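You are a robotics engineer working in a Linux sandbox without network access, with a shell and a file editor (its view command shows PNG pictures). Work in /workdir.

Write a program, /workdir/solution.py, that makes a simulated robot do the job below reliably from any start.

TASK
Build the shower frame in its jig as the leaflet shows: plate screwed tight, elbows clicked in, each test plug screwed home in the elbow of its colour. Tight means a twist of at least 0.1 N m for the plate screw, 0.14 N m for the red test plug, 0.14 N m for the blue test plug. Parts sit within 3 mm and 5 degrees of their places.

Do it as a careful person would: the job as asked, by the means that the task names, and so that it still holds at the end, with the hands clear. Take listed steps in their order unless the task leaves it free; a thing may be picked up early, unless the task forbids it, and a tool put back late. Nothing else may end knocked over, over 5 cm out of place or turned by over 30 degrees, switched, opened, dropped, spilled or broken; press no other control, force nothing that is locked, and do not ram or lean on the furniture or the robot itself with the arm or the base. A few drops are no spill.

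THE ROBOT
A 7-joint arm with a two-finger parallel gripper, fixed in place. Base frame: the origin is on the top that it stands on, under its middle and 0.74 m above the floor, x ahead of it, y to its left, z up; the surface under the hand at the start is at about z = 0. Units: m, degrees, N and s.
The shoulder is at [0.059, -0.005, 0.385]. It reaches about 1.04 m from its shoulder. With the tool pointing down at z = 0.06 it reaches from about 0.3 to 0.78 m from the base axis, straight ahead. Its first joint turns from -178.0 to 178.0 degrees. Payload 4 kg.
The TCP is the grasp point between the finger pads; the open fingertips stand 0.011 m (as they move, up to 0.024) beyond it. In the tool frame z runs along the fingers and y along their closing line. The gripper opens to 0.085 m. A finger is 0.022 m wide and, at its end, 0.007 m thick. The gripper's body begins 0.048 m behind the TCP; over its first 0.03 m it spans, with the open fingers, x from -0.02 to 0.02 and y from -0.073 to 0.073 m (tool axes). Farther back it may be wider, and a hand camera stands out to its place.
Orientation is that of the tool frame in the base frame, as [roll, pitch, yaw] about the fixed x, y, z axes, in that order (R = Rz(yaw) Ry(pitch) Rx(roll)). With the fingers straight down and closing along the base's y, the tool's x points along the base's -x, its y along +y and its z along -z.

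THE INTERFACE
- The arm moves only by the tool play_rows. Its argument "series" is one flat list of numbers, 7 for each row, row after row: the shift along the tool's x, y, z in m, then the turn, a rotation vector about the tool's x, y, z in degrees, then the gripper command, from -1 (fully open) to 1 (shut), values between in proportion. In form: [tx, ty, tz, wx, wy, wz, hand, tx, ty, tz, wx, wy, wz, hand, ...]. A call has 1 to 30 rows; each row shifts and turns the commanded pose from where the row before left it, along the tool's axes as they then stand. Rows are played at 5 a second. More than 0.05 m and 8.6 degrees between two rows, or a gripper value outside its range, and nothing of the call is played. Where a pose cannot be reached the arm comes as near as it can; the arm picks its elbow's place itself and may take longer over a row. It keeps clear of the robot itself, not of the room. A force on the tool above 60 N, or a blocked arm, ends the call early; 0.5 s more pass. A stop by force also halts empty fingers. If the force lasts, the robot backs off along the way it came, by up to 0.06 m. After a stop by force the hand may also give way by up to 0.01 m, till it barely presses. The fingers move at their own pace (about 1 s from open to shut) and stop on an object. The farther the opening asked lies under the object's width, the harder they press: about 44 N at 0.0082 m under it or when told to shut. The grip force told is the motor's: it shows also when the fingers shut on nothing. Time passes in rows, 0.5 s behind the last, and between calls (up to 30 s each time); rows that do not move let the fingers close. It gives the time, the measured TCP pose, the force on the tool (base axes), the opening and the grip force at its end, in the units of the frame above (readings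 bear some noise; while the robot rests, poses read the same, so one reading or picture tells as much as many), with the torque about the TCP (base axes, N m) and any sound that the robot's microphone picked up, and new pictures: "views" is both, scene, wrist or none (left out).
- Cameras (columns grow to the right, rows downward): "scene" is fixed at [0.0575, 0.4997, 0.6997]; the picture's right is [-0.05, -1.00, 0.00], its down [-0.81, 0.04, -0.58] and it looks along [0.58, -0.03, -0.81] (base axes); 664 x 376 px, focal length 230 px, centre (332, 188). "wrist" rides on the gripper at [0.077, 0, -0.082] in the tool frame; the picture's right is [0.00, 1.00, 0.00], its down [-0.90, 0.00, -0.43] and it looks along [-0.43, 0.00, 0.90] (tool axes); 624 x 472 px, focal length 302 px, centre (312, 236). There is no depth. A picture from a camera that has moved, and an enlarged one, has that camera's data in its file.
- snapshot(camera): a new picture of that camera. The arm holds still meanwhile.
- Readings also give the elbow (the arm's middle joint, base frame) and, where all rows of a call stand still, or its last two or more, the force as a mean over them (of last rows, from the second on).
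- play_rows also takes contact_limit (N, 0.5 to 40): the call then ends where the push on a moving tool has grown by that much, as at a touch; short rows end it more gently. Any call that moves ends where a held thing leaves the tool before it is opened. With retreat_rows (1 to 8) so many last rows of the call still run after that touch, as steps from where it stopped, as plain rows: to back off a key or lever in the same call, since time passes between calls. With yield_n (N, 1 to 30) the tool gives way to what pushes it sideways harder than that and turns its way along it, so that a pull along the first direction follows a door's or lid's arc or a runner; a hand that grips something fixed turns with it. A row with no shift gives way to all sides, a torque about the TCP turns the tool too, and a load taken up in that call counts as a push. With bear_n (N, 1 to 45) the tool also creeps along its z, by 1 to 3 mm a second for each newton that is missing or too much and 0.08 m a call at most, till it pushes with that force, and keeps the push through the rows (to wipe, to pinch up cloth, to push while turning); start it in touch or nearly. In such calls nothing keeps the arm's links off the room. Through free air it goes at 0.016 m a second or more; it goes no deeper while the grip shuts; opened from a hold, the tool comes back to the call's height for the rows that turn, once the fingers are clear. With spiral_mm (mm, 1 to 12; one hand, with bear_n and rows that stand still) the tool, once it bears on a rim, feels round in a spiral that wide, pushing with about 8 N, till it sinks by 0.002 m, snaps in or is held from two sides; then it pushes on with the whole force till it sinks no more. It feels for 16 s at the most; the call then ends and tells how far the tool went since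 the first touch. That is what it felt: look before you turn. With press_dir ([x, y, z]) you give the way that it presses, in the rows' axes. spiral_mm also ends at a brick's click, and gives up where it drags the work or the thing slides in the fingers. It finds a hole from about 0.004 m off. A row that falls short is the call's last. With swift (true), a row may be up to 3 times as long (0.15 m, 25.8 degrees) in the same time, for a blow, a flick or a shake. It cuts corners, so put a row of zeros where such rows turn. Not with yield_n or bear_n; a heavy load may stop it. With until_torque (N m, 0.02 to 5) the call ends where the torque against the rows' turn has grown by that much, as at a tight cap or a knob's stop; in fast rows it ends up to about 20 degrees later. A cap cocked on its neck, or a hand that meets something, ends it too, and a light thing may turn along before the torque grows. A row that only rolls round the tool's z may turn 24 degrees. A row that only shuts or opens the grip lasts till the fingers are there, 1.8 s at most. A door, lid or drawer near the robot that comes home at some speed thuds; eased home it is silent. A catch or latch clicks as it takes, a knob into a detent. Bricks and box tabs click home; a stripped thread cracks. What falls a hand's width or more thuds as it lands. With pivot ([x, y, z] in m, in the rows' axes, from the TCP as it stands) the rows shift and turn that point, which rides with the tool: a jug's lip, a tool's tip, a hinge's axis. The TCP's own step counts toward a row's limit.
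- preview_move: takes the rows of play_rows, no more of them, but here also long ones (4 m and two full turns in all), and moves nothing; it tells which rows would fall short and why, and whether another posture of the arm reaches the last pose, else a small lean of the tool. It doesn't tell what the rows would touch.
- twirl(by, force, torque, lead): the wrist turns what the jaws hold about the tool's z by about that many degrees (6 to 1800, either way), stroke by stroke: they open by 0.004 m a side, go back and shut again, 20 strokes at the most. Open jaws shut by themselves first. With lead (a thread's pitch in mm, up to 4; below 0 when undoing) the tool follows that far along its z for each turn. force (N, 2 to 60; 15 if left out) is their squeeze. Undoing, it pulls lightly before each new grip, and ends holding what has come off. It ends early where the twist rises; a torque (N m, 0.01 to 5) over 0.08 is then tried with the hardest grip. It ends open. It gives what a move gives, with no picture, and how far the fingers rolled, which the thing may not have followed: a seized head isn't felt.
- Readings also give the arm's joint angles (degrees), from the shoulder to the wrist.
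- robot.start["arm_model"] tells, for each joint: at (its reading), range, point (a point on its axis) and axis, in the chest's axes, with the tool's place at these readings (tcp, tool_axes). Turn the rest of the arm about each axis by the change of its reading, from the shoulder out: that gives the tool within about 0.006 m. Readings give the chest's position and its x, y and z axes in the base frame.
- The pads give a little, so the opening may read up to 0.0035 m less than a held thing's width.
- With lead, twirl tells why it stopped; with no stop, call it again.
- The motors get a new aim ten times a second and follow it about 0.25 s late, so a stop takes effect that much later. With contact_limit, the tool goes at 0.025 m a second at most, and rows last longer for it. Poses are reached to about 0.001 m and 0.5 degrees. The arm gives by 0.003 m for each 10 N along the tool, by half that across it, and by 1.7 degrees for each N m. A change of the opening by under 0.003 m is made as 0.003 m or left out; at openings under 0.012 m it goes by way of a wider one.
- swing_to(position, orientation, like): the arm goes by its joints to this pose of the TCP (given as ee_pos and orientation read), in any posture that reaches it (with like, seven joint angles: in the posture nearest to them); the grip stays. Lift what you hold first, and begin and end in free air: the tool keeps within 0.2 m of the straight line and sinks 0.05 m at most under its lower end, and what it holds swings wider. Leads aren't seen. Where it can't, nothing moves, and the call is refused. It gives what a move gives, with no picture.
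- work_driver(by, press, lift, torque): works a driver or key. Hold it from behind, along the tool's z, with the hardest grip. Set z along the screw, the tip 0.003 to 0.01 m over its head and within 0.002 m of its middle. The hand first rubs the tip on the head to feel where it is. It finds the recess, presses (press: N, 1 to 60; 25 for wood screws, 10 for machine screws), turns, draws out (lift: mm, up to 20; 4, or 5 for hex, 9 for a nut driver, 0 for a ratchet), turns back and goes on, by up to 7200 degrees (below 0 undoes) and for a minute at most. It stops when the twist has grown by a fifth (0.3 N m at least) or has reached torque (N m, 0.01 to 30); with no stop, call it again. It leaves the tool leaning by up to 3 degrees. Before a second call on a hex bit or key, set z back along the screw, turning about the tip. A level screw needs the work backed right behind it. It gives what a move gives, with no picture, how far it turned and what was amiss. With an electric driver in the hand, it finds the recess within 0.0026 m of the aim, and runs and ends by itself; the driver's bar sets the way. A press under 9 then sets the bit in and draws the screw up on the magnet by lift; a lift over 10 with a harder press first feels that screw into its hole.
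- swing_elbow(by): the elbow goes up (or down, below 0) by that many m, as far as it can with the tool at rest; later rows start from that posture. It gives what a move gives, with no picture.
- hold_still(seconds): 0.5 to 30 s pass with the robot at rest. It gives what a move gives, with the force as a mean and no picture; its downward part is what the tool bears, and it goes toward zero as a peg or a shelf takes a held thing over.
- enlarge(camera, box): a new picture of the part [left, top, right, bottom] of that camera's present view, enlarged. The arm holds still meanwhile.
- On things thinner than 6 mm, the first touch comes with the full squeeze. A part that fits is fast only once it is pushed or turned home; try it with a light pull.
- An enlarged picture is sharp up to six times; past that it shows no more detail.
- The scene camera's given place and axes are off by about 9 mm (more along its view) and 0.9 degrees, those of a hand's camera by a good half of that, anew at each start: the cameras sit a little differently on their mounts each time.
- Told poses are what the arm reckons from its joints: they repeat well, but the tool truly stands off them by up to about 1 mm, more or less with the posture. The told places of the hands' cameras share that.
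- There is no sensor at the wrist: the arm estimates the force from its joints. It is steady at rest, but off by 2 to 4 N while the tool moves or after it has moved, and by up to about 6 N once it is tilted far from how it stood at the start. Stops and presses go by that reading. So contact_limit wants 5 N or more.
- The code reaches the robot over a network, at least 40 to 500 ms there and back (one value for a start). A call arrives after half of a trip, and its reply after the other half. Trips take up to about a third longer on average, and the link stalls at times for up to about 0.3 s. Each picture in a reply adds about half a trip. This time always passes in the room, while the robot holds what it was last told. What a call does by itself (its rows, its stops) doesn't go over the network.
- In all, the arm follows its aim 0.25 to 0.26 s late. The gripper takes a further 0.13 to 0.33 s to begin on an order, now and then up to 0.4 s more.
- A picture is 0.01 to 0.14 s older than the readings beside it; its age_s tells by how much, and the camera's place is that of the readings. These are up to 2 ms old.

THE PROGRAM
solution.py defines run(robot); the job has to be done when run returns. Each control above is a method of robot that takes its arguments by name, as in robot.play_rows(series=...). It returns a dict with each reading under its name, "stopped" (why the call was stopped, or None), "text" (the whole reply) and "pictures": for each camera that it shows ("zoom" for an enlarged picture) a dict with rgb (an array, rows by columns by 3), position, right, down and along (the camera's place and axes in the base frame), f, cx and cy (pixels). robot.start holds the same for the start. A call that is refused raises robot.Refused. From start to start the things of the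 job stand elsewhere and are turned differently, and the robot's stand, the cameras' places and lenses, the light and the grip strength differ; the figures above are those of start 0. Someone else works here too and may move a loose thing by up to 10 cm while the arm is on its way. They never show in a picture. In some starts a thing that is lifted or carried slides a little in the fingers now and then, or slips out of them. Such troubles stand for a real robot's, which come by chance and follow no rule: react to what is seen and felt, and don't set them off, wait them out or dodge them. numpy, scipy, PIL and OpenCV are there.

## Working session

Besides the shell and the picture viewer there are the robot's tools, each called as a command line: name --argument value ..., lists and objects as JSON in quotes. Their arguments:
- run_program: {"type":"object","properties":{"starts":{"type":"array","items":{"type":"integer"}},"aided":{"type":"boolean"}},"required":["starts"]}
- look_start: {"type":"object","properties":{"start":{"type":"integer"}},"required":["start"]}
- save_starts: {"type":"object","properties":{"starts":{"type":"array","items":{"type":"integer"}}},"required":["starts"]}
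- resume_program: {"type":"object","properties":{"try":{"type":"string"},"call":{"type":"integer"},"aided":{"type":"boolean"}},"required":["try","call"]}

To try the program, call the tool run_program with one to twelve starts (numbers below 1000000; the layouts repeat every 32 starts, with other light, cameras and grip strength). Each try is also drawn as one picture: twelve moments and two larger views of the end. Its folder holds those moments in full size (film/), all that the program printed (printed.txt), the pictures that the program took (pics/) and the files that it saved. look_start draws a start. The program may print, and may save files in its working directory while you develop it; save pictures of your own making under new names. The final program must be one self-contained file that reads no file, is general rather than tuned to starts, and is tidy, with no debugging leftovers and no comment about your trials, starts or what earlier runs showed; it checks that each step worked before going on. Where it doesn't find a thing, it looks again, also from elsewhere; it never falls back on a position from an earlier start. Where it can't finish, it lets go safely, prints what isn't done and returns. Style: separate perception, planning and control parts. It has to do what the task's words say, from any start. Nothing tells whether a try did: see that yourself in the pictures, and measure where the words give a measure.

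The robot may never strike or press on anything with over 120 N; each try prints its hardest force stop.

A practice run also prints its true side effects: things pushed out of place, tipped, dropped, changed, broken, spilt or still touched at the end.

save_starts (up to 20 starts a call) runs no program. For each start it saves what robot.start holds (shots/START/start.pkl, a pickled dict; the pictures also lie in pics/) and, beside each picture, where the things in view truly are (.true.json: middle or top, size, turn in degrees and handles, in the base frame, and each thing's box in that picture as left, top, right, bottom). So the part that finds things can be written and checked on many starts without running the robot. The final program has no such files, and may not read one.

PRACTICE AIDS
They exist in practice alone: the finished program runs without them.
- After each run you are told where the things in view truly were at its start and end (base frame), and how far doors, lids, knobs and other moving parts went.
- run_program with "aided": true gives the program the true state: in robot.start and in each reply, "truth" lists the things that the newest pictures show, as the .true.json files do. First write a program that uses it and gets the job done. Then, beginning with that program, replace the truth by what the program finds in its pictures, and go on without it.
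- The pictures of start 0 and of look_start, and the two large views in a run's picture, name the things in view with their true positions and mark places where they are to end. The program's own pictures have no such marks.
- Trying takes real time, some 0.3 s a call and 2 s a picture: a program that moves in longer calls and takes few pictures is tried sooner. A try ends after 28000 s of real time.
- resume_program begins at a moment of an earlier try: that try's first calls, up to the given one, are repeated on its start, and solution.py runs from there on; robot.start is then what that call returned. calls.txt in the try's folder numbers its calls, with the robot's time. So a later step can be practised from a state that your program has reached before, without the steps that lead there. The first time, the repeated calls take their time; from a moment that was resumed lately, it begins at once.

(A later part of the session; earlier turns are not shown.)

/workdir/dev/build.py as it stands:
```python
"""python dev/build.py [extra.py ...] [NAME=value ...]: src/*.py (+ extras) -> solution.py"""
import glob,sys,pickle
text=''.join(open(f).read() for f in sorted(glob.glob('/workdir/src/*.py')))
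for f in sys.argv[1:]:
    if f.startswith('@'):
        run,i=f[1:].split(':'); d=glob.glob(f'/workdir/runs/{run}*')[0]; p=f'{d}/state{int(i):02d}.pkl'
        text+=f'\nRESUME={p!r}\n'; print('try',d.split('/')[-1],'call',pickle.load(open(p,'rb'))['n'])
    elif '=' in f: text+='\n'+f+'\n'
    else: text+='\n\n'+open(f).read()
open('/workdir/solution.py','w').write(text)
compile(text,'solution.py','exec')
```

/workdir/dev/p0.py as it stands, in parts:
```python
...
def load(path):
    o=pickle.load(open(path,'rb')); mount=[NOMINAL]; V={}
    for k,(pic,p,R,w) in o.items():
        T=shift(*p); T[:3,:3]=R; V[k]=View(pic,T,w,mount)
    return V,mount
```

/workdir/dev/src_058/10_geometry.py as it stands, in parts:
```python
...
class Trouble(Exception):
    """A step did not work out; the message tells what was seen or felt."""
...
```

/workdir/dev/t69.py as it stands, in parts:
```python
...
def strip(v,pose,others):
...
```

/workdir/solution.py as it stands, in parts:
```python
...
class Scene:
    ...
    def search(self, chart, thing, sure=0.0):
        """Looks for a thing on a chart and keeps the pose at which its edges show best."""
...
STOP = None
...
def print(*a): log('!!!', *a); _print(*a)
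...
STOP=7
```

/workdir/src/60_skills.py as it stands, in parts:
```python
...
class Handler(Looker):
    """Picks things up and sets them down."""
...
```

```bash
cd /workdir && awk '/^=== 6/{k=1} k' runs/060_start215/log.txt | grep -E "weigh|!!!" | cut -c1-120; python dev/build.py; python - <<'EOF'
import ast,re,collections
src=open('/workdir/solution.py').read(); t=ast.parse(src)
words=collections.Counter(re.findall(r'[A-Za-z_]\w*',src))
for n in ast.walk(t):
    if isinstance(n,(ast.FunctionDef,ast.ClassDef)) and words[n.name]<2: print('unused def',n.name)
    if isinstance(n,ast.Name) and isinstance(n.ctx,ast.Store) and words[n.id]<2 and n.id!='_': print('unused name',n.id,n.lineno)
print([ (i,l.strip()[:60]) for i,l in enumerate(src.splitlines(),1) if re.search(r'open\(|pickle|truth|print\(|debug|TODO|STOP',l)])
EOF
diff dev/good_058.py solution.py | grep -c '^[<>]'; cp solution.py dev/cand_061.py
```

```text
 fit54 weigh first plate screw s0.46 n218 d[ 0.2   0.53 -0.8 ][-0.97  1.89  0.05]
 fit55 weigh first plate screw s0.63 n218 d[ 0.65  0.   -0.15][-0.16 -0.05  0.  ]
 fit62 weigh first plate screw s0.74 n203 d[ 0.12  0.11 -0.01][-0.57  0.69 -0.  ]
 fit63 weigh first plate screw s0.81 n203 d[-0.01  0.32  0.48][-0.22  0.42 -0.  ]
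[(2725, 'print(f"{name}: {trouble}")'), (2735, 'print("not done: " + "; ".join(name for name, _ in steps) if')]
24
```

```bash
cd /workdir && cat > dev/blind.py <<'EOF'
# ---- development only: the first look at each load fails
_w = Handler.weigh_up; SEEN = []
def weigh_up(s, view):
    if sys._getframe(1).f_code.co_name == 'lift':
        SEEN.append(1)
        if len(SEEN) % 2: print('BLIND', s.load.thing.name); raise Trouble('blind')
    return _w(s, view)
Handler.weigh_up = weigh_up
EOF
python dev/build.py dev/hook.py dev/blind.py STOP=7
```

```text
(no output)
```

run_program --starts '[215]'

```text
start 215: the program ran to its end; ended at 511 s after 271 calls; force stops 0; side effects: none; picture: runs/061_start215/film.png
truly, at the start (base frame, m): housed stud middle [0.328, 0.612, 0.032], turned -109.0 degrees; housed stud middle [0.257, -0.125, 0.032], turned -1.0 degrees; drilled noggin middle [0.338, 0.444, 0.016], turned 1.0 degrees; clip noggin middle [0.294, 0.341, 0.029], turned 11.0 degrees; mixer plate middle [0.48, 0.152, 0.01], turned -89.0 degrees; red elbow tail middle [0.183, -0.269, 0.02], turned 96.0 degrees; red test plug middle [0.427, -0.083, 0.019], turned -160.0 degrees; blue elbow tail middle [0.305, -0.193, 0.02], turned -83.0 degrees; blue test plug middle [0.525, -0.18, 0.019], turned 81.0 degrees
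truly, at the end (base frame, m): housed stud middle [0.296, 0.251, 0.047], turned 180.0 degrees; housed stud middle [0.296, -0.019, 0.047], turned 0.0 degrees; drilled noggin middle [0.355, 0.116, 0.062], turned 90.0 degrees; clip noggin middle [0.236, 0.116, 0.075], turned 90.0 degrees; mixer plate middle [0.355, 0.116, 0.088], turned -90.0 degrees; plate screw middle [0.355, 0.141, 0.081], turned -68.0 degrees; red elbow tail middle [0.183, -0.269, 0.02], turned 96.0 degrees; red test plug middle [0.427, -0.083, 0.019], turned -160.0 degrees; blue elbow tail middle [0.305, -0.193, 0.02], turned -83.0 degrees; blue test plug middle [0.525, -0.18, 0.019], turned 81.0 degrees; leaflet middle [0.634, 0.115, 0.133], turned -90.0 degrees
BLIND second stud
BLIND first stud
BLIND drilled noggin
BLIND clip noggin
BLIND mixer plate
BLIND first plate screw
BLIND first plate screw
```

```bash
cd /workdir && python dev/build.py && cmp solution.py dev/cand_061.py && echo clean; grep -A4 BLIND runs/061_start215/log.txt | grep -E "weigh|!!!" | cut -c1-90
```

```text
clean
!!! BLIND second stud
 fit12 weigh second stud s0.68 n253 d[ 0.06  0.23 -0.27][0.23 0.16 0.09]
!!! BLIND first stud
 fit19 weigh first stud s0.65 n208 d[-0.03  0.54 -0.1 ][0.12 0.13 0.1 ]
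!!! BLIND drilled noggin
 fit27 weigh drilled noggin s0.83 n211 d[-0.07  0.04 -0.57][-0.14  0.15  0.  ]
!!! BLIND clip noggin
 fit35 weigh clip noggin s0.72 n274 d[-0.16  0.13 -0.72][0.01 0.11 0.02]
!!! BLIND mixer plate
 fit44 weigh mixer plate s0.64 n723 d[-0.02 -0.42  0.47][-0.18 -0.11  0.17]
!!! BLIND first plate screw
 fit55 weigh first plate screw s0.58 n217 d[-0.39  0.33 -0.11][-0.66  1.01  0.02]
!!! BLIND first plate screw
 fit63 weigh first plate screw s0.70 n201 d[-0.29  0.18  0.37][-0.6  -0.91  0.  ]
```

```bash
cd /workdir && cmp solution.py dev/cand_061.py && wc solution.py && python -c "import ast;ast.parse(open('solution.py').read())" && ls
```

```text
  2735  17634 145335 solution.py
__pycache__
dev
pics
runs
shots
solution.py
src
start0
```

run_program --starts '[236,237,238,239,240,241,242,243,244,245,246,247]'

```text
start 236: the program ran to its end; ended at 1605 s after 867 calls; force stops 0; side effects: none; picture: runs/062_start236/film.png
truly, at the start (base frame, m): housed stud middle [0.275, 0.544, 0.032], turned 6.0 degrees; housed stud middle [0.311, -0.178, 0.032], turned 8.0 degrees; drilled noggin middle [0.342, 0.411, 0.016], turned -3.0 degrees; clip noggin middle [0.331, 0.31, 0.029], turned 0.0 degrees; mixer plate middle [0.48, 0.156, 0.01], turned -96.0 degrees; red elbow tail middle [0.257, -0.304, 0.02], turned -88.0 degrees; red test plug middle [0.439, -0.414, 0.019], turned 108.0 degrees; blue elbow tail middle [0.269, -0.245, 0.02], turned -90.0 degrees; blue test plug middle [0.477, -0.267, 0.019], turned 73.0 degrees; leaflet middle [0.634, 0.065, 0.133], turned -90.0 degrees
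truly, at the end (base frame, m): housed stud middle [0.296, 0.2, 0.047], turned 0.0 degrees; housed stud middle [0.295, -0.07, 0.047], turned 0.0 degrees; drilled noggin middle [0.356, 0.065, 0.062], turned 90.0 degrees; clip noggin middle [0.235, 0.066, 0.075], turned 90.0 degrees; mixer plate middle [0.356, 0.065, 0.088], turned -91.0 degrees; plate screw middle [0.355, 0.04, 0.075], turned -104.0 degrees; red elbow tail middle [0.275, 0.14, 0.101], turned -90.0 degrees; red test plug middle [0.356, 0.14, 0.129], turned 120.0 degrees; plate screw middle [0.356, 0.09, 0.075], turned -54.0 degrees; blue elbow tail middle [0.274, -0.01, 0.101], turned -90.0 degrees; blue test plug middle [0.355, -0.01, 0.129], turned 91.0 degrees; leaflet middle [0.634, 0.065, 0.133], turned -90.0 degrees
the shower frame is built

start 237: the program ran to its end; ended at 2005 s after 992 calls; force stops 0; side effects: none; picture: runs/062_start237/film.png
truly, at the start (base frame, m): housed stud middle [0.293, 0.672, 0.032], turned -37.0 degrees; housed stud middle [0.312, -0.037, 0.032], turned 179.0 degrees; drilled noggin middle [0.253, 0.525, 0.016], turned -6.0 degrees; clip noggin middle [0.267, 0.392, 0.029], turned 0.0 degrees; mixer plate middle [0.484, 0.211, 0.01], turned -84.0 degrees; red elbow tail middle [0.238, -0.224, 0.02], turned -96.0 degrees; red test plug middle [0.529, -0.097, 0.019], turned 113.0 degrees; plate screw middle [0.35, -0.093, 0.004], turned -45.0 degrees; blue elbow tail middle [0.203, -0.132, 0.02], turned -108.0 degrees; blue test plug middle [0.37, -0.162, 0.019], turned 170.0 degrees; leaflet middle [0.634, 0.165, 0.133], turned -90.0 degrees
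truly, at the end (base frame, m): housed stud middle [0.296, 0.299, 0.047], turned 180.0 degrees; housed stud middle [0.295, 0.029, 0.047], turned 180.0 degrees; drilled noggin middle [0.356, 0.164, 0.062], turned 90.0 degrees; clip noggin middle [0.235, 0.164, 0.075], turned 90.0 degrees; mixer plate middle [0.356, 0.163, 0.088], turned -90.0 degrees; plate screw middle [0.356, 0.189, 0.075], turned 58.0 degrees; red elbow tail middle [0.275, 0.239, 0.101], turned -90.0 degrees; red test plug middle [0.356, 0.238, 0.129], turned 150.0 degrees; plate screw middle [0.356, 0.139, 0.075], turned 24.0 degrees; blue elbow tail middle [0.275, 0.088, 0.101], turned -90.0 degrees; blue test plug middle [0.356, 0.088, 0.129], turned 180.0 degrees; leaflet middle [0.634, 0.165, 0.133], turned -90.0 degrees
the shower frame is built

start 238: the program ran to its end; ended at 1754 s after 886 calls; force stops 0; side effects: none; picture: runs/062_start238/film.png
truly, at the start (base frame, m): housed stud middle [0.333, 0.618, 0.032], turned 164.0 degrees; housed stud middle [0.264, -0.073, 0.032], turned 7.0 degrees; drilled noggin middle [0.373, 0.488, 0.016], turned 3.0 degrees; clip noggin middle [0.34, 0.396, 0.029], turned -172.0 degrees; mixer plate middle [0.474, 0.231, 0.01], turned -89.0 degrees; plate screw middle [0.419, -0.069, 0.004], turned 105.0 degrees; red elbow tail middle [0.249, -0.212, 0.02], turned -96.0 degrees; red test plug middle [0.414, -0.164, 0.019], turned -36.0 degrees; plate screw middle [0.476, 0.097, 0.004], turned -117.0 degrees; blue elbow tail middle [0.268, -0.142, 0.02], turned -90.0 degrees; blue test plug middle [0.5, -0.185, 0.019], turned 30.0 degrees
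truly, at the end (base frame, m): housed stud middle [0.295, 0.301, 0.047], turned -180.0 degrees; housed stud middle [0.295, 0.031, 0.047], turned 0.0 degrees; drilled noggin middle [0.355, 0.166, 0.062], turned 90.0 degrees; clip noggin middle [0.235, 0.166, 0.075], turned -90.0 degrees; mixer plate middle [0.355, 0.166, 0.088], turned -90.0 degrees; plate screw middle [0.355, 0.141, 0.075], turned 102.0 degrees; red elbow tail middle [0.274, 0.241, 0.101], turned -90.0 degrees; red test plug middle [0.355, 0.241, 0.129], turned -30.0 degrees; plate screw middle [0.355, 0.191, 0.075], turned 98.0 degrees; blue elbow tail middle [0.273, 0.091, 0.101], turned -90.0 degrees; blue test plug middle [0.354, 0.091, 0.129], turned 0.0 degrees; leaflet middle [0.625, 0.103, 0.133], turned -90.0 degrees
the shower frame is built

start 239: the program ran to its end; ended at 1716 s after 902 calls; force stops 0; side effects: none; picture: runs/062_start239/film.png
truly, at the start (base frame, m): housed stud middle [0.213, 0.549, 0.032], turned -112.0 degrees; housed stud middle [0.232, -0.177, 0.032], turned 0.0 degrees; drilled noggin middle [0.303, 0.389, 0.016], turned 0.0 degrees; clip noggin middle [0.314, 0.298, 0.029], turned -4.0 degrees; mixer plate middle [0.475, 0.113, 0.01], turned -93.0 degrees; plate screw middle [0.37, -0.326, 0.004], turned 81.0 degrees; red elbow tail middle [0.236, -0.323, 0.02], turned -84.0 degrees; red test plug middle [0.447, -0.16, 0.019], turned -159.0 degrees; blue elbow tail middle [0.258, -0.248, 0.02], turned -85.0 degrees; blue test plug middle [0.496, -0.236, 0.019], turned -150.0 degrees
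truly, at the end (base frame, m): housed stud middle [0.296, 0.201, 0.047], turned 180.0 degrees; housed stud middle [0.295, -0.069, 0.047], turned 0.0 degrees; drilled noggin middle [0.356, 0.065, 0.062], turned 90.0 degrees; clip noggin middle [0.236, 0.066, 0.075], turned -90.0 degrees; mixer plate middle [0.356, 0.065, 0.088], turned -91.0 degrees; plate screw middle [0.356, 0.09, 0.075], turned -90.0 degrees; red elbow tail middle [0.276, 0.14, 0.101], turned -90.0 degrees; red test plug middle [0.357, 0.14, 0.129], turned 180.0 degrees; plate screw middle [0.355, 0.04, 0.075], turned -92.0 degrees; blue elbow tail middle [0.274, -0.009, 0.101], turned -90.0 degrees; blue test plug middle [0.355, -0.01, 0.129], turned 180.0 degrees; leaflet middle [0.624, 0.077, 0.133], turned -92.0 degrees
the shower frame is built

start 240: the program ran to its end; ended at 2027 s after 1037 calls; force stops 0; side effects: none; picture: runs/062_start240/film.png
truly, at the start (base frame, m): housed stud middle [0.283, 0.704, 0.032], turned -172.0 degrees; housed stud middle [0.266, -0.036, 0.032], turned 4.0 degrees; drilled noggin middle [0.377, 0.557, 0.016], turned -173.0 degrees; clip noggin middle [0.261, 0.448, 0.029], turned -174.0 degrees; mixer plate middle [0.475, 0.284, 0.01], turned -95.0 degrees; plate screw middle [0.463, 0.151, 0.004], turned 17.0 degrees; red elbow tail middle [0.326, -0.164, 0.02], turned 92.0 degrees; red test plug middle [0.44, -0.091, 0.019], turned 158.0 degrees; plate screw middle [0.455, -0.18, 0.004], turned 150.0 degrees; blue elbow tail middle [0.241, -0.104, 0.02], turned -92.0 degrees; blue test plug middle [0.45, -0.231, 0.019], turned -166.0 degrees; leaflet middle [0.626, 0.173, 0.133], turned -90.0 degrees
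truly, at the end (base frame, m): housed stud middle [0.295, 0.35, 0.047], turned 180.0 degrees; housed stud middle [0.295, 0.08, 0.047], turned 0.0 degrees; drilled noggin middle [0.355, 0.215, 0.062], turned -90.0 degrees; clip noggin middle [0.235, 0.215, 0.075], turned -90.0 degrees; mixer plate middle [0.355, 0.216, 0.088], turned -90.0 degrees; plate screw middle [0.355, 0.19, 0.075], turned -120.0 degrees; red elbow tail middle [0.274, 0.29, 0.101], turned -90.0 degrees; red test plug middle [0.355, 0.291, 0.129], turned 150.0 degrees; plate screw middle [0.355, 0.24, 0.075], turned -56.0 degrees; blue elbow tail middle [0.273, 0.14, 0.101], turned -90.0 degrees; blue test plug middle [0.354, 0.141, 0.129], turned -180.0 degrees; leaflet middle [0.626, 0.173, 0.133], turned -90.0 degrees
clip noggin on the studs: the clip noggin has left the fingers
second plate screw in its insert: the second plate screw has left the fingers
second plate screw in its insert: the second plate screw has left the fingers
the shower frame is built

start 241: the program ran to its end; ended at 1921 s after 928 calls; force stops 0; side effects: none; picture: runs/062_start241/film.png
truly, at the start (base frame, m): housed stud middle [0.392, 0.673, 0.032], turned 41.0 degrees; housed stud middle [0.29, -0.075, 0.032], turned 3.0 degrees; drilled noggin middle [0.4, 0.526, 0.016], turned -1.0 degrees; clip noggin middle [0.32, 0.413, 0.029], turned -4.0 degrees; mixer plate middle [0.467, 0.22, 0.01], turned -85.0 degrees; plate screw middle [0.574, -0.086, 0.004], turned -21.0 degrees; red elbow tail middle [0.262, -0.219, 0.02], turned -93.0 degrees; red test plug middle [0.438, -0.218, 0.019], turned -159.0 degrees; plate screw middle [0.498, -0.034, 0.004], turned -152.0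 degrees; blue elbow tail middle [0.249, -0.14, 0.02], turned -90.0 degrees; blue test plug middle [0.448, -0.058, 0.019], turned -69.0 degrees; leaflet middle [0.634, 0.165, 0.133], turned -90.0 degrees; orange screwdriver middle [0.236, -0.3, 0.015], turned -5.0 degrees
truly, at the end (base frame, m): housed stud middle [0.296, 0.3, 0.047], turned 0.0 degrees; housed stud middle [0.295, 0.03, 0.047], turned 0.0 degrees; drilled noggin middle [0.355, 0.164, 0.062], turned 90.0 degrees; clip noggin middle [0.235, 0.165, 0.075], turned 90.0 degrees; mixer plate middle [0.356, 0.164, 0.088], turned -90.0 degrees; plate screw middle [0.355, 0.139, 0.075], turned 24.0 degrees; red elbow tail middle [0.275, 0.24, 0.101], turned -90.0 degrees; red test plug middle [0.356, 0.239, 0.129], turned 179.0 degrees; plate screw middle [0.355, 0.189, 0.075], turned 58.0 degrees; blue elbow tail middle [0.274, 0.09, 0.101], turned -90.0 degrees; blue test plug middle [0.355, 0.089, 0.129], turned -60.0 degrees; leaflet middle [0.634, 0.165, 0.133], turned -90.0 degrees
the shower frame is built

start 242: the program ran to its end; ended at 2790 s after 1308 calls; force stops 0; side effects: none; picture: runs/062_start242/film.png
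truly, at the start (base frame, m): housed stud middle [0.146, 0.693, 0.032], turned -171.0 degrees; housed stud middle [0.257, -0.001, 0.032], turned -7.0 degrees; drilled noggin middle [0.244, 0.573, 0.016], turned 15.0 degrees; clip noggin middle [0.307, 0.439, 0.029], turned 7.0 degrees; mixer plate middle [0.494, 0.25, 0.01], turned -89.0 degrees; red elbow tail middle [0.575, -0.159, 0.02], turned 178.0 degrees; red test plug middle [0.51, -0.108, 0.019], turned -119.0 degrees; plate screw middle [0.521, -0.036, 0.004], turned -82.0 degrees; blue elbow tail middle [0.261, -0.124, 0.02], turned -66.0 degrees; blue test plug middle [0.449, -0.012, 0.019], turned -109.0 degrees; leaflet middle [0.634, 0.215, 0.133], turned -90.0 degrees
truly, at the end (base frame, m): housed stud middle [0.296, 0.35, 0.047], turned 180.0 degrees; housed stud middle [0.295, 0.08, 0.047], turned 0.0 degrees; drilled noggin middle [0.356, 0.214, 0.062], turned 90.0 degrees; clip noggin middle [0.236, 0.215, 0.075], turned 90.0 degrees; mixer plate middle [0.355, 0.214, 0.088], turned -90.0 degrees; plate screw middle [0.356, 0.239, 0.075], turned 31.0 degrees; red elbow tail middle [0.274, 0.29, 0.101], turned -90.0 degrees; red test plug middle [0.355, 0.289, 0.129], turned -178.0 degrees; plate screw middle [0.355, 0.189, 0.075], turned 62.0 degrees; blue elbow tail middle [0.274, 0.14, 0.101], turned -90.0 degrees; blue test plug middle [0.355, 0.139, 0.129], turned 180.0 degrees; leaflet middle [0.634, 0.215, 0.133], turned -90.0 degrees
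left stud in the jig: the first stud has left the fingers
left stud in the jig: found no way to take the first stud
left stud in the jig: found no way to take the first stud
left stud in the jig: found no way to take the first stud
left stud in the jig: the first stud has left the fingers
the shower frame is built

start 243: the program ran to its end; ended at 1855 s after 990 calls; force stops 0; side effects: none; picture: runs/062_start243/film.png
truly, at the start (base frame, m): housed stud middle [0.33, 0.56, 0.032], turned 142.0 degrees; housed stud middle [0.233, -0.186, 0.032], turned 3.0 degrees; drilled noggin middle [0.398, 0.403, 0.016], turned -7.0 degrees; clip noggin middle [0.342, 0.303, 0.029], turned -5.0 degrees; mixer plate middle [0.488, 0.14, 0.01], turned -88.0 degrees; plate screw middle [0.384, -0.145, 0.004], turned -41.0 degrees; red elbow tail middle [0.202, -0.301, 0.02], turned -91.0 degrees; red test plug middle [0.468, -0.4, 0.019], turned -130.0 degrees; plate screw middle [0.578, -0.256, 0.004], turned 28.0 degrees; blue elbow tail middle [0.269, -0.245, 0.02], turned -90.0 degrees; blue test plug middle [0.496, -0.195, 0.019], turned -132.0 degrees; leaflet middle [0.634, 0.065, 0.133], turned -90.0 degrees
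truly, at the end (base frame, m): housed stud middle [0.296, 0.201, 0.047], turned 0.0 degrees; housed stud middle [0.295, -0.07, 0.047], turned 1.0 degrees; drilled noggin middle [0.356, 0.066, 0.062], turned 90.0 degrees; clip noggin middle [0.236, 0.065, 0.075], turned -90.0 degrees; mixer plate middle [0.356, 0.066, 0.088], turned -90.0 degrees; plate screw middle [0.355, 0.041, 0.075], turned -92.0 degrees; red elbow tail middle [0.275, 0.14, 0.101], turned -89.0 degrees; red test plug middle [0.356, 0.141, 0.129], turned -61.0 degrees; plate screw middle [0.356, 0.091, 0.075], turned -95.0 degrees; blue elbow tail middle [0.274, -0.009, 0.101], turned -89.0 degrees; blue test plug middle [0.355, -0.009, 0.129], turned 179.0 degrees; leaflet middle [0.634, 0.065, 0.133], turned -90.0 degrees
right stud in the jig: the second stud has left the fingers
the shower frame is built

start 244: the program ran to its end; ended at 1647 s after 890 calls; force stops 0; side effects: none; picture: runs/062_start244/film.png
truly, at the start (base frame, m): housed stud middle [0.298, 0.662, 0.032], turned 44.0 degrees; housed stud middle [0.264, -0.074, 0.032], turned -5.0 degrees; drilled noggin middle [0.302, 0.503, 0.016], turned -180.0 degrees; clip noggin middle [0.297, 0.403, 0.029], turned -1.0 degrees; mixer plate middle [0.459, 0.226, 0.01], turned -89.0 degrees; plate screw middle [0.472, -0.077, 0.004], turned 24.0 degrees; red elbow tail middle [0.242, -0.202, 0.02], turned -92.0 degrees; red test plug middle [0.482, -0.157, 0.019], turned 88.0 degrees; plate screw middle [0.55, -0.04, 0.004], turned -144.0 degrees; blue elbow tail middle [0.269, -0.145, 0.02], turned -90.0 degrees; blue test plug middle [0.483, -0.217, 0.019], turned -50.0 degrees; leaflet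 middle [0.625, 0.214, 0.133], turned -87.0 degrees
truly, at the end (base frame, m): housed stud middle [0.296, 0.301, 0.047], turned 0.0 degrees; housed stud middle [0.295, 0.031, 0.047], turned 0.0 degrees; drilled noggin middle [0.356, 0.166, 0.062], turned -90.0 degrees; clip noggin middle [0.235, 0.165, 0.075], turned 90.0 degrees; mixer plate middle [0.355, 0.167, 0.088], turned -90.0 degrees; plate screw middle [0.356, 0.191, 0.075], turned 17.0 degrees; red elbow tail middle [0.274, 0.241, 0.101], turned -89.0 degrees; red test plug middle [0.355, 0.242, 0.129], turned 159.0 degrees; plate screw middle [0.355, 0.141, 0.075], turned 24.0 degrees; blue elbow tail middle [0.274, 0.091, 0.101], turned -89.0 degrees; blue test plug middle [0.355, 0.092, 0.129], turned -60.0 degrees; leaflet middle [0.625, 0.214, 0.133], turned -87.0 degrees
the shower frame is built

start 245: the program ran to its end; ended at 1674 s after 874 calls; force stops 0; side effects: none; picture: runs/062_start245/film.png
truly, at the start (base frame, m): housed stud middle [0.594, 0.326, 0.032], turned -17.0 degrees; housed stud middle [0.216, -0.261, 0.032], turned -39.0 degrees; drilled noggin middle [0.58, 0.183, 0.016], turned -45.0 degrees; clip noggin middle [0.458, 0.197, 0.029], turned -42.0 degrees; mixer plate middle [0.497, -0.087, 0.01], turned -129.0 degrees; plate screw middle [0.325, -0.474, 0.004], turned -2.0 degrees; red elbow tail middle [-0.001, -0.243, 0.02], turned -135.0 degrees; red test plug middle [0.186, -0.36, 0.019], turned 105.0 degrees; plate screw middle [0.171, -0.418, 0.004], turned -175.0 degrees; blue elbow tail middle [0.083, -0.247, 0.02], turned -133.0 degrees; blue test plug middle [0.298, -0.253, 0.019], turned -37.0 degrees; leaflet middle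 [0.561, -0.264, 0.133], turned -135.0 degrees; orange screwdriver middle [-0.019, -0.331, 0.015], turned -42.0 degrees
truly, at the end (base frame, m): housed stud middle [0.421, 0.073, 0.047], turned -45.0 degrees; housed stud middle [0.229, -0.117, 0.047], turned -45.0 degrees; drilled noggin middle [0.367, -0.065, 0.062], turned 45.0 degrees; clip noggin middle [0.282, 0.021, 0.075], turned 45.0 degrees; mixer plate middle [0.368, -0.064, 0.088], turned -135.0 degrees; plate screw middle [0.349, -0.082, 0.075], turned 17.0 degrees; red elbow tail middle [0.363, 0.046, 0.101], turned -135.0 degrees; red test plug middle [0.42, -0.011, 0.129], turned 90.0 degrees; plate screw middle [0.385, -0.047, 0.075], turned -35.0 degrees; blue elbow tail middle [0.257, -0.06, 0.101], turned -135.0 degrees; blue test plug middle [0.315, -0.117, 0.129], turned -89.0 degrees; leaflet middle [0.561, -0.264, 0.133], turned -135.0 degrees
the shower frame is built

start 246: the program ran to its end; ended at 1794 s after 919 calls; force stops 1, the hardest at 60 N; side effects: none; picture: runs/062_start246/film.png
truly, at the start (base frame, m): housed stud middle [0.255, 0.508, 0.032], turned -1.0 degrees; housed stud middle [0.26, -0.167, 0.032], turned 7.0 degrees; drilled noggin middle [0.409, 0.371, 0.016], turned 9.0 degrees; clip noggin middle [0.247, 0.281, 0.029], turned 0.0 degrees; mixer plate middle [0.493, 0.132, 0.01], turned -89.0 degrees; plate screw middle [0.449, 0.001, 0.004], turned -53.0 degrees; red elbow tail middle [0.458, -0.362, 0.02], turned -180.0 degrees; red test plug middle [0.633, -0.233, 0.019], turned 53.0 degrees; plate screw middle [0.54, -0.198, 0.004], turned 17.0 degrees; blue elbow tail middle [0.281, -0.272, 0.02], turned -69.0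 degrees; blue test plug middle [0.421, -0.198, 0.019], turned -16.0 degrees; leaflet middle [0.634, 0.065, 0.133], turned -90.0 degrees
truly, at the end (base frame, m): housed stud middle [0.296, 0.201, 0.047], turned 0.0 degrees; housed stud middle [0.295, -0.069, 0.047], turned 0.0 degrees; drilled noggin middle [0.356, 0.066, 0.062], turned 90.0 degrees; clip noggin middle [0.236, 0.066, 0.075], turned 90.0 degrees; mixer plate middle [0.356, 0.066, 0.088], turned -90.0 degrees; plate screw middle [0.356, 0.091, 0.075], turned -87.0 degrees; red elbow tail middle [0.275, 0.141, 0.101], turned -90.0 degrees; red test plug middle [0.356, 0.141, 0.129], turned 120.0 degrees; plate screw middle [0.355, 0.041, 0.075], turned -90.0 degrees; blue elbow tail middle [0.274, -0.009, 0.101], turned -90.0 degrees; blue test plug middle [0.355, -0.009, 0.129], turned -90.0 degrees; leaflet middle [0.634, 0.065, 0.133], turned -90.0 degrees
mixer plate on the drilled noggin: found no way to take the mixer plate
the shower frame is built

start 247: the program ran to its end; ended at 1919 s after 946 calls; force stops 0; side effects: none; picture: runs/062_start247/film.png
truly, at the start (base frame, m): housed stud middle [0.328, 0.613, 0.032], turned -109.0 degrees; housed stud middle [0.257, -0.125, 0.032], turned -1.0 degrees; drilled noggin middle [0.338, 0.445, 0.016], turned 1.0 degrees; clip noggin middle [0.294, 0.342, 0.029], turned 11.0 degrees; mixer plate middle [0.48, 0.152, 0.01], turned -89.0 degrees; red elbow tail middle [0.183, -0.269, 0.02], turned 96.0 degrees; red test plug middle [0.427, -0.082, 0.019], turned -160.0 degrees; blue elbow tail middle [0.305, -0.193, 0.02], turned -83.0 degrees; blue test plug middle [0.525, -0.18, 0.019], turned 81.0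 degrees; leaflet middle [0.634, 0.115, 0.133], turned -90.0 degrees
truly, at the end (base frame, m): housed stud middle [0.296, 0.251, 0.047], turned -180.0 degrees; housed stud middle [0.295, -0.019, 0.047], turned 0.0 degrees; drilled noggin middle [0.355, 0.116, 0.062], turned 90.0 degrees; clip noggin middle [0.235, 0.116, 0.075], turned 90.0 degrees; mixer plate middle [0.355, 0.116, 0.087], turned -90.0 degrees; plate screw middle [0.356, 0.141, 0.075], turned -85.0 degrees; red elbow tail middle [0.274, 0.191, 0.101], turned -90.0 degrees; red test plug middle [0.355, 0.191, 0.129], turned -120.0 degrees; plate screw middle [0.355, 0.091, 0.075], turned -89.0 degrees; blue elbow tail middle [0.274, 0.041, 0.101], turned -90.0 degrees; blue test plug middle [0.355, 0.041, 0.129], turned 121.0 degrees; leaflet middle [0.634, 0.115, 0.133], turned -90.0 degrees
clip noggin on the studs: the clip noggin has left the fingers
red elbow clicked in: the red elbow has left the fingers
the shower frame is built
```

```bash
cd /workdir && ls runs/062_start246 | head; grep -n -i -E "force|stop" runs/062_start246/calls.txt | head -20; head -5 runs/062_start246/calls.txt; cat runs/062_start246/printed.txt
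```

```text
calls.txt
film
film.png
pics
printed.txt
solution.py
1 1.4 s play_rows
2 6.2 s swing_to
3 6.2 s snapshot
4 8.8 s swing_to
5 8.9 s snapshot
mixer plate on the drilled noggin: found no way to take the mixer plate
the shower frame is built
```

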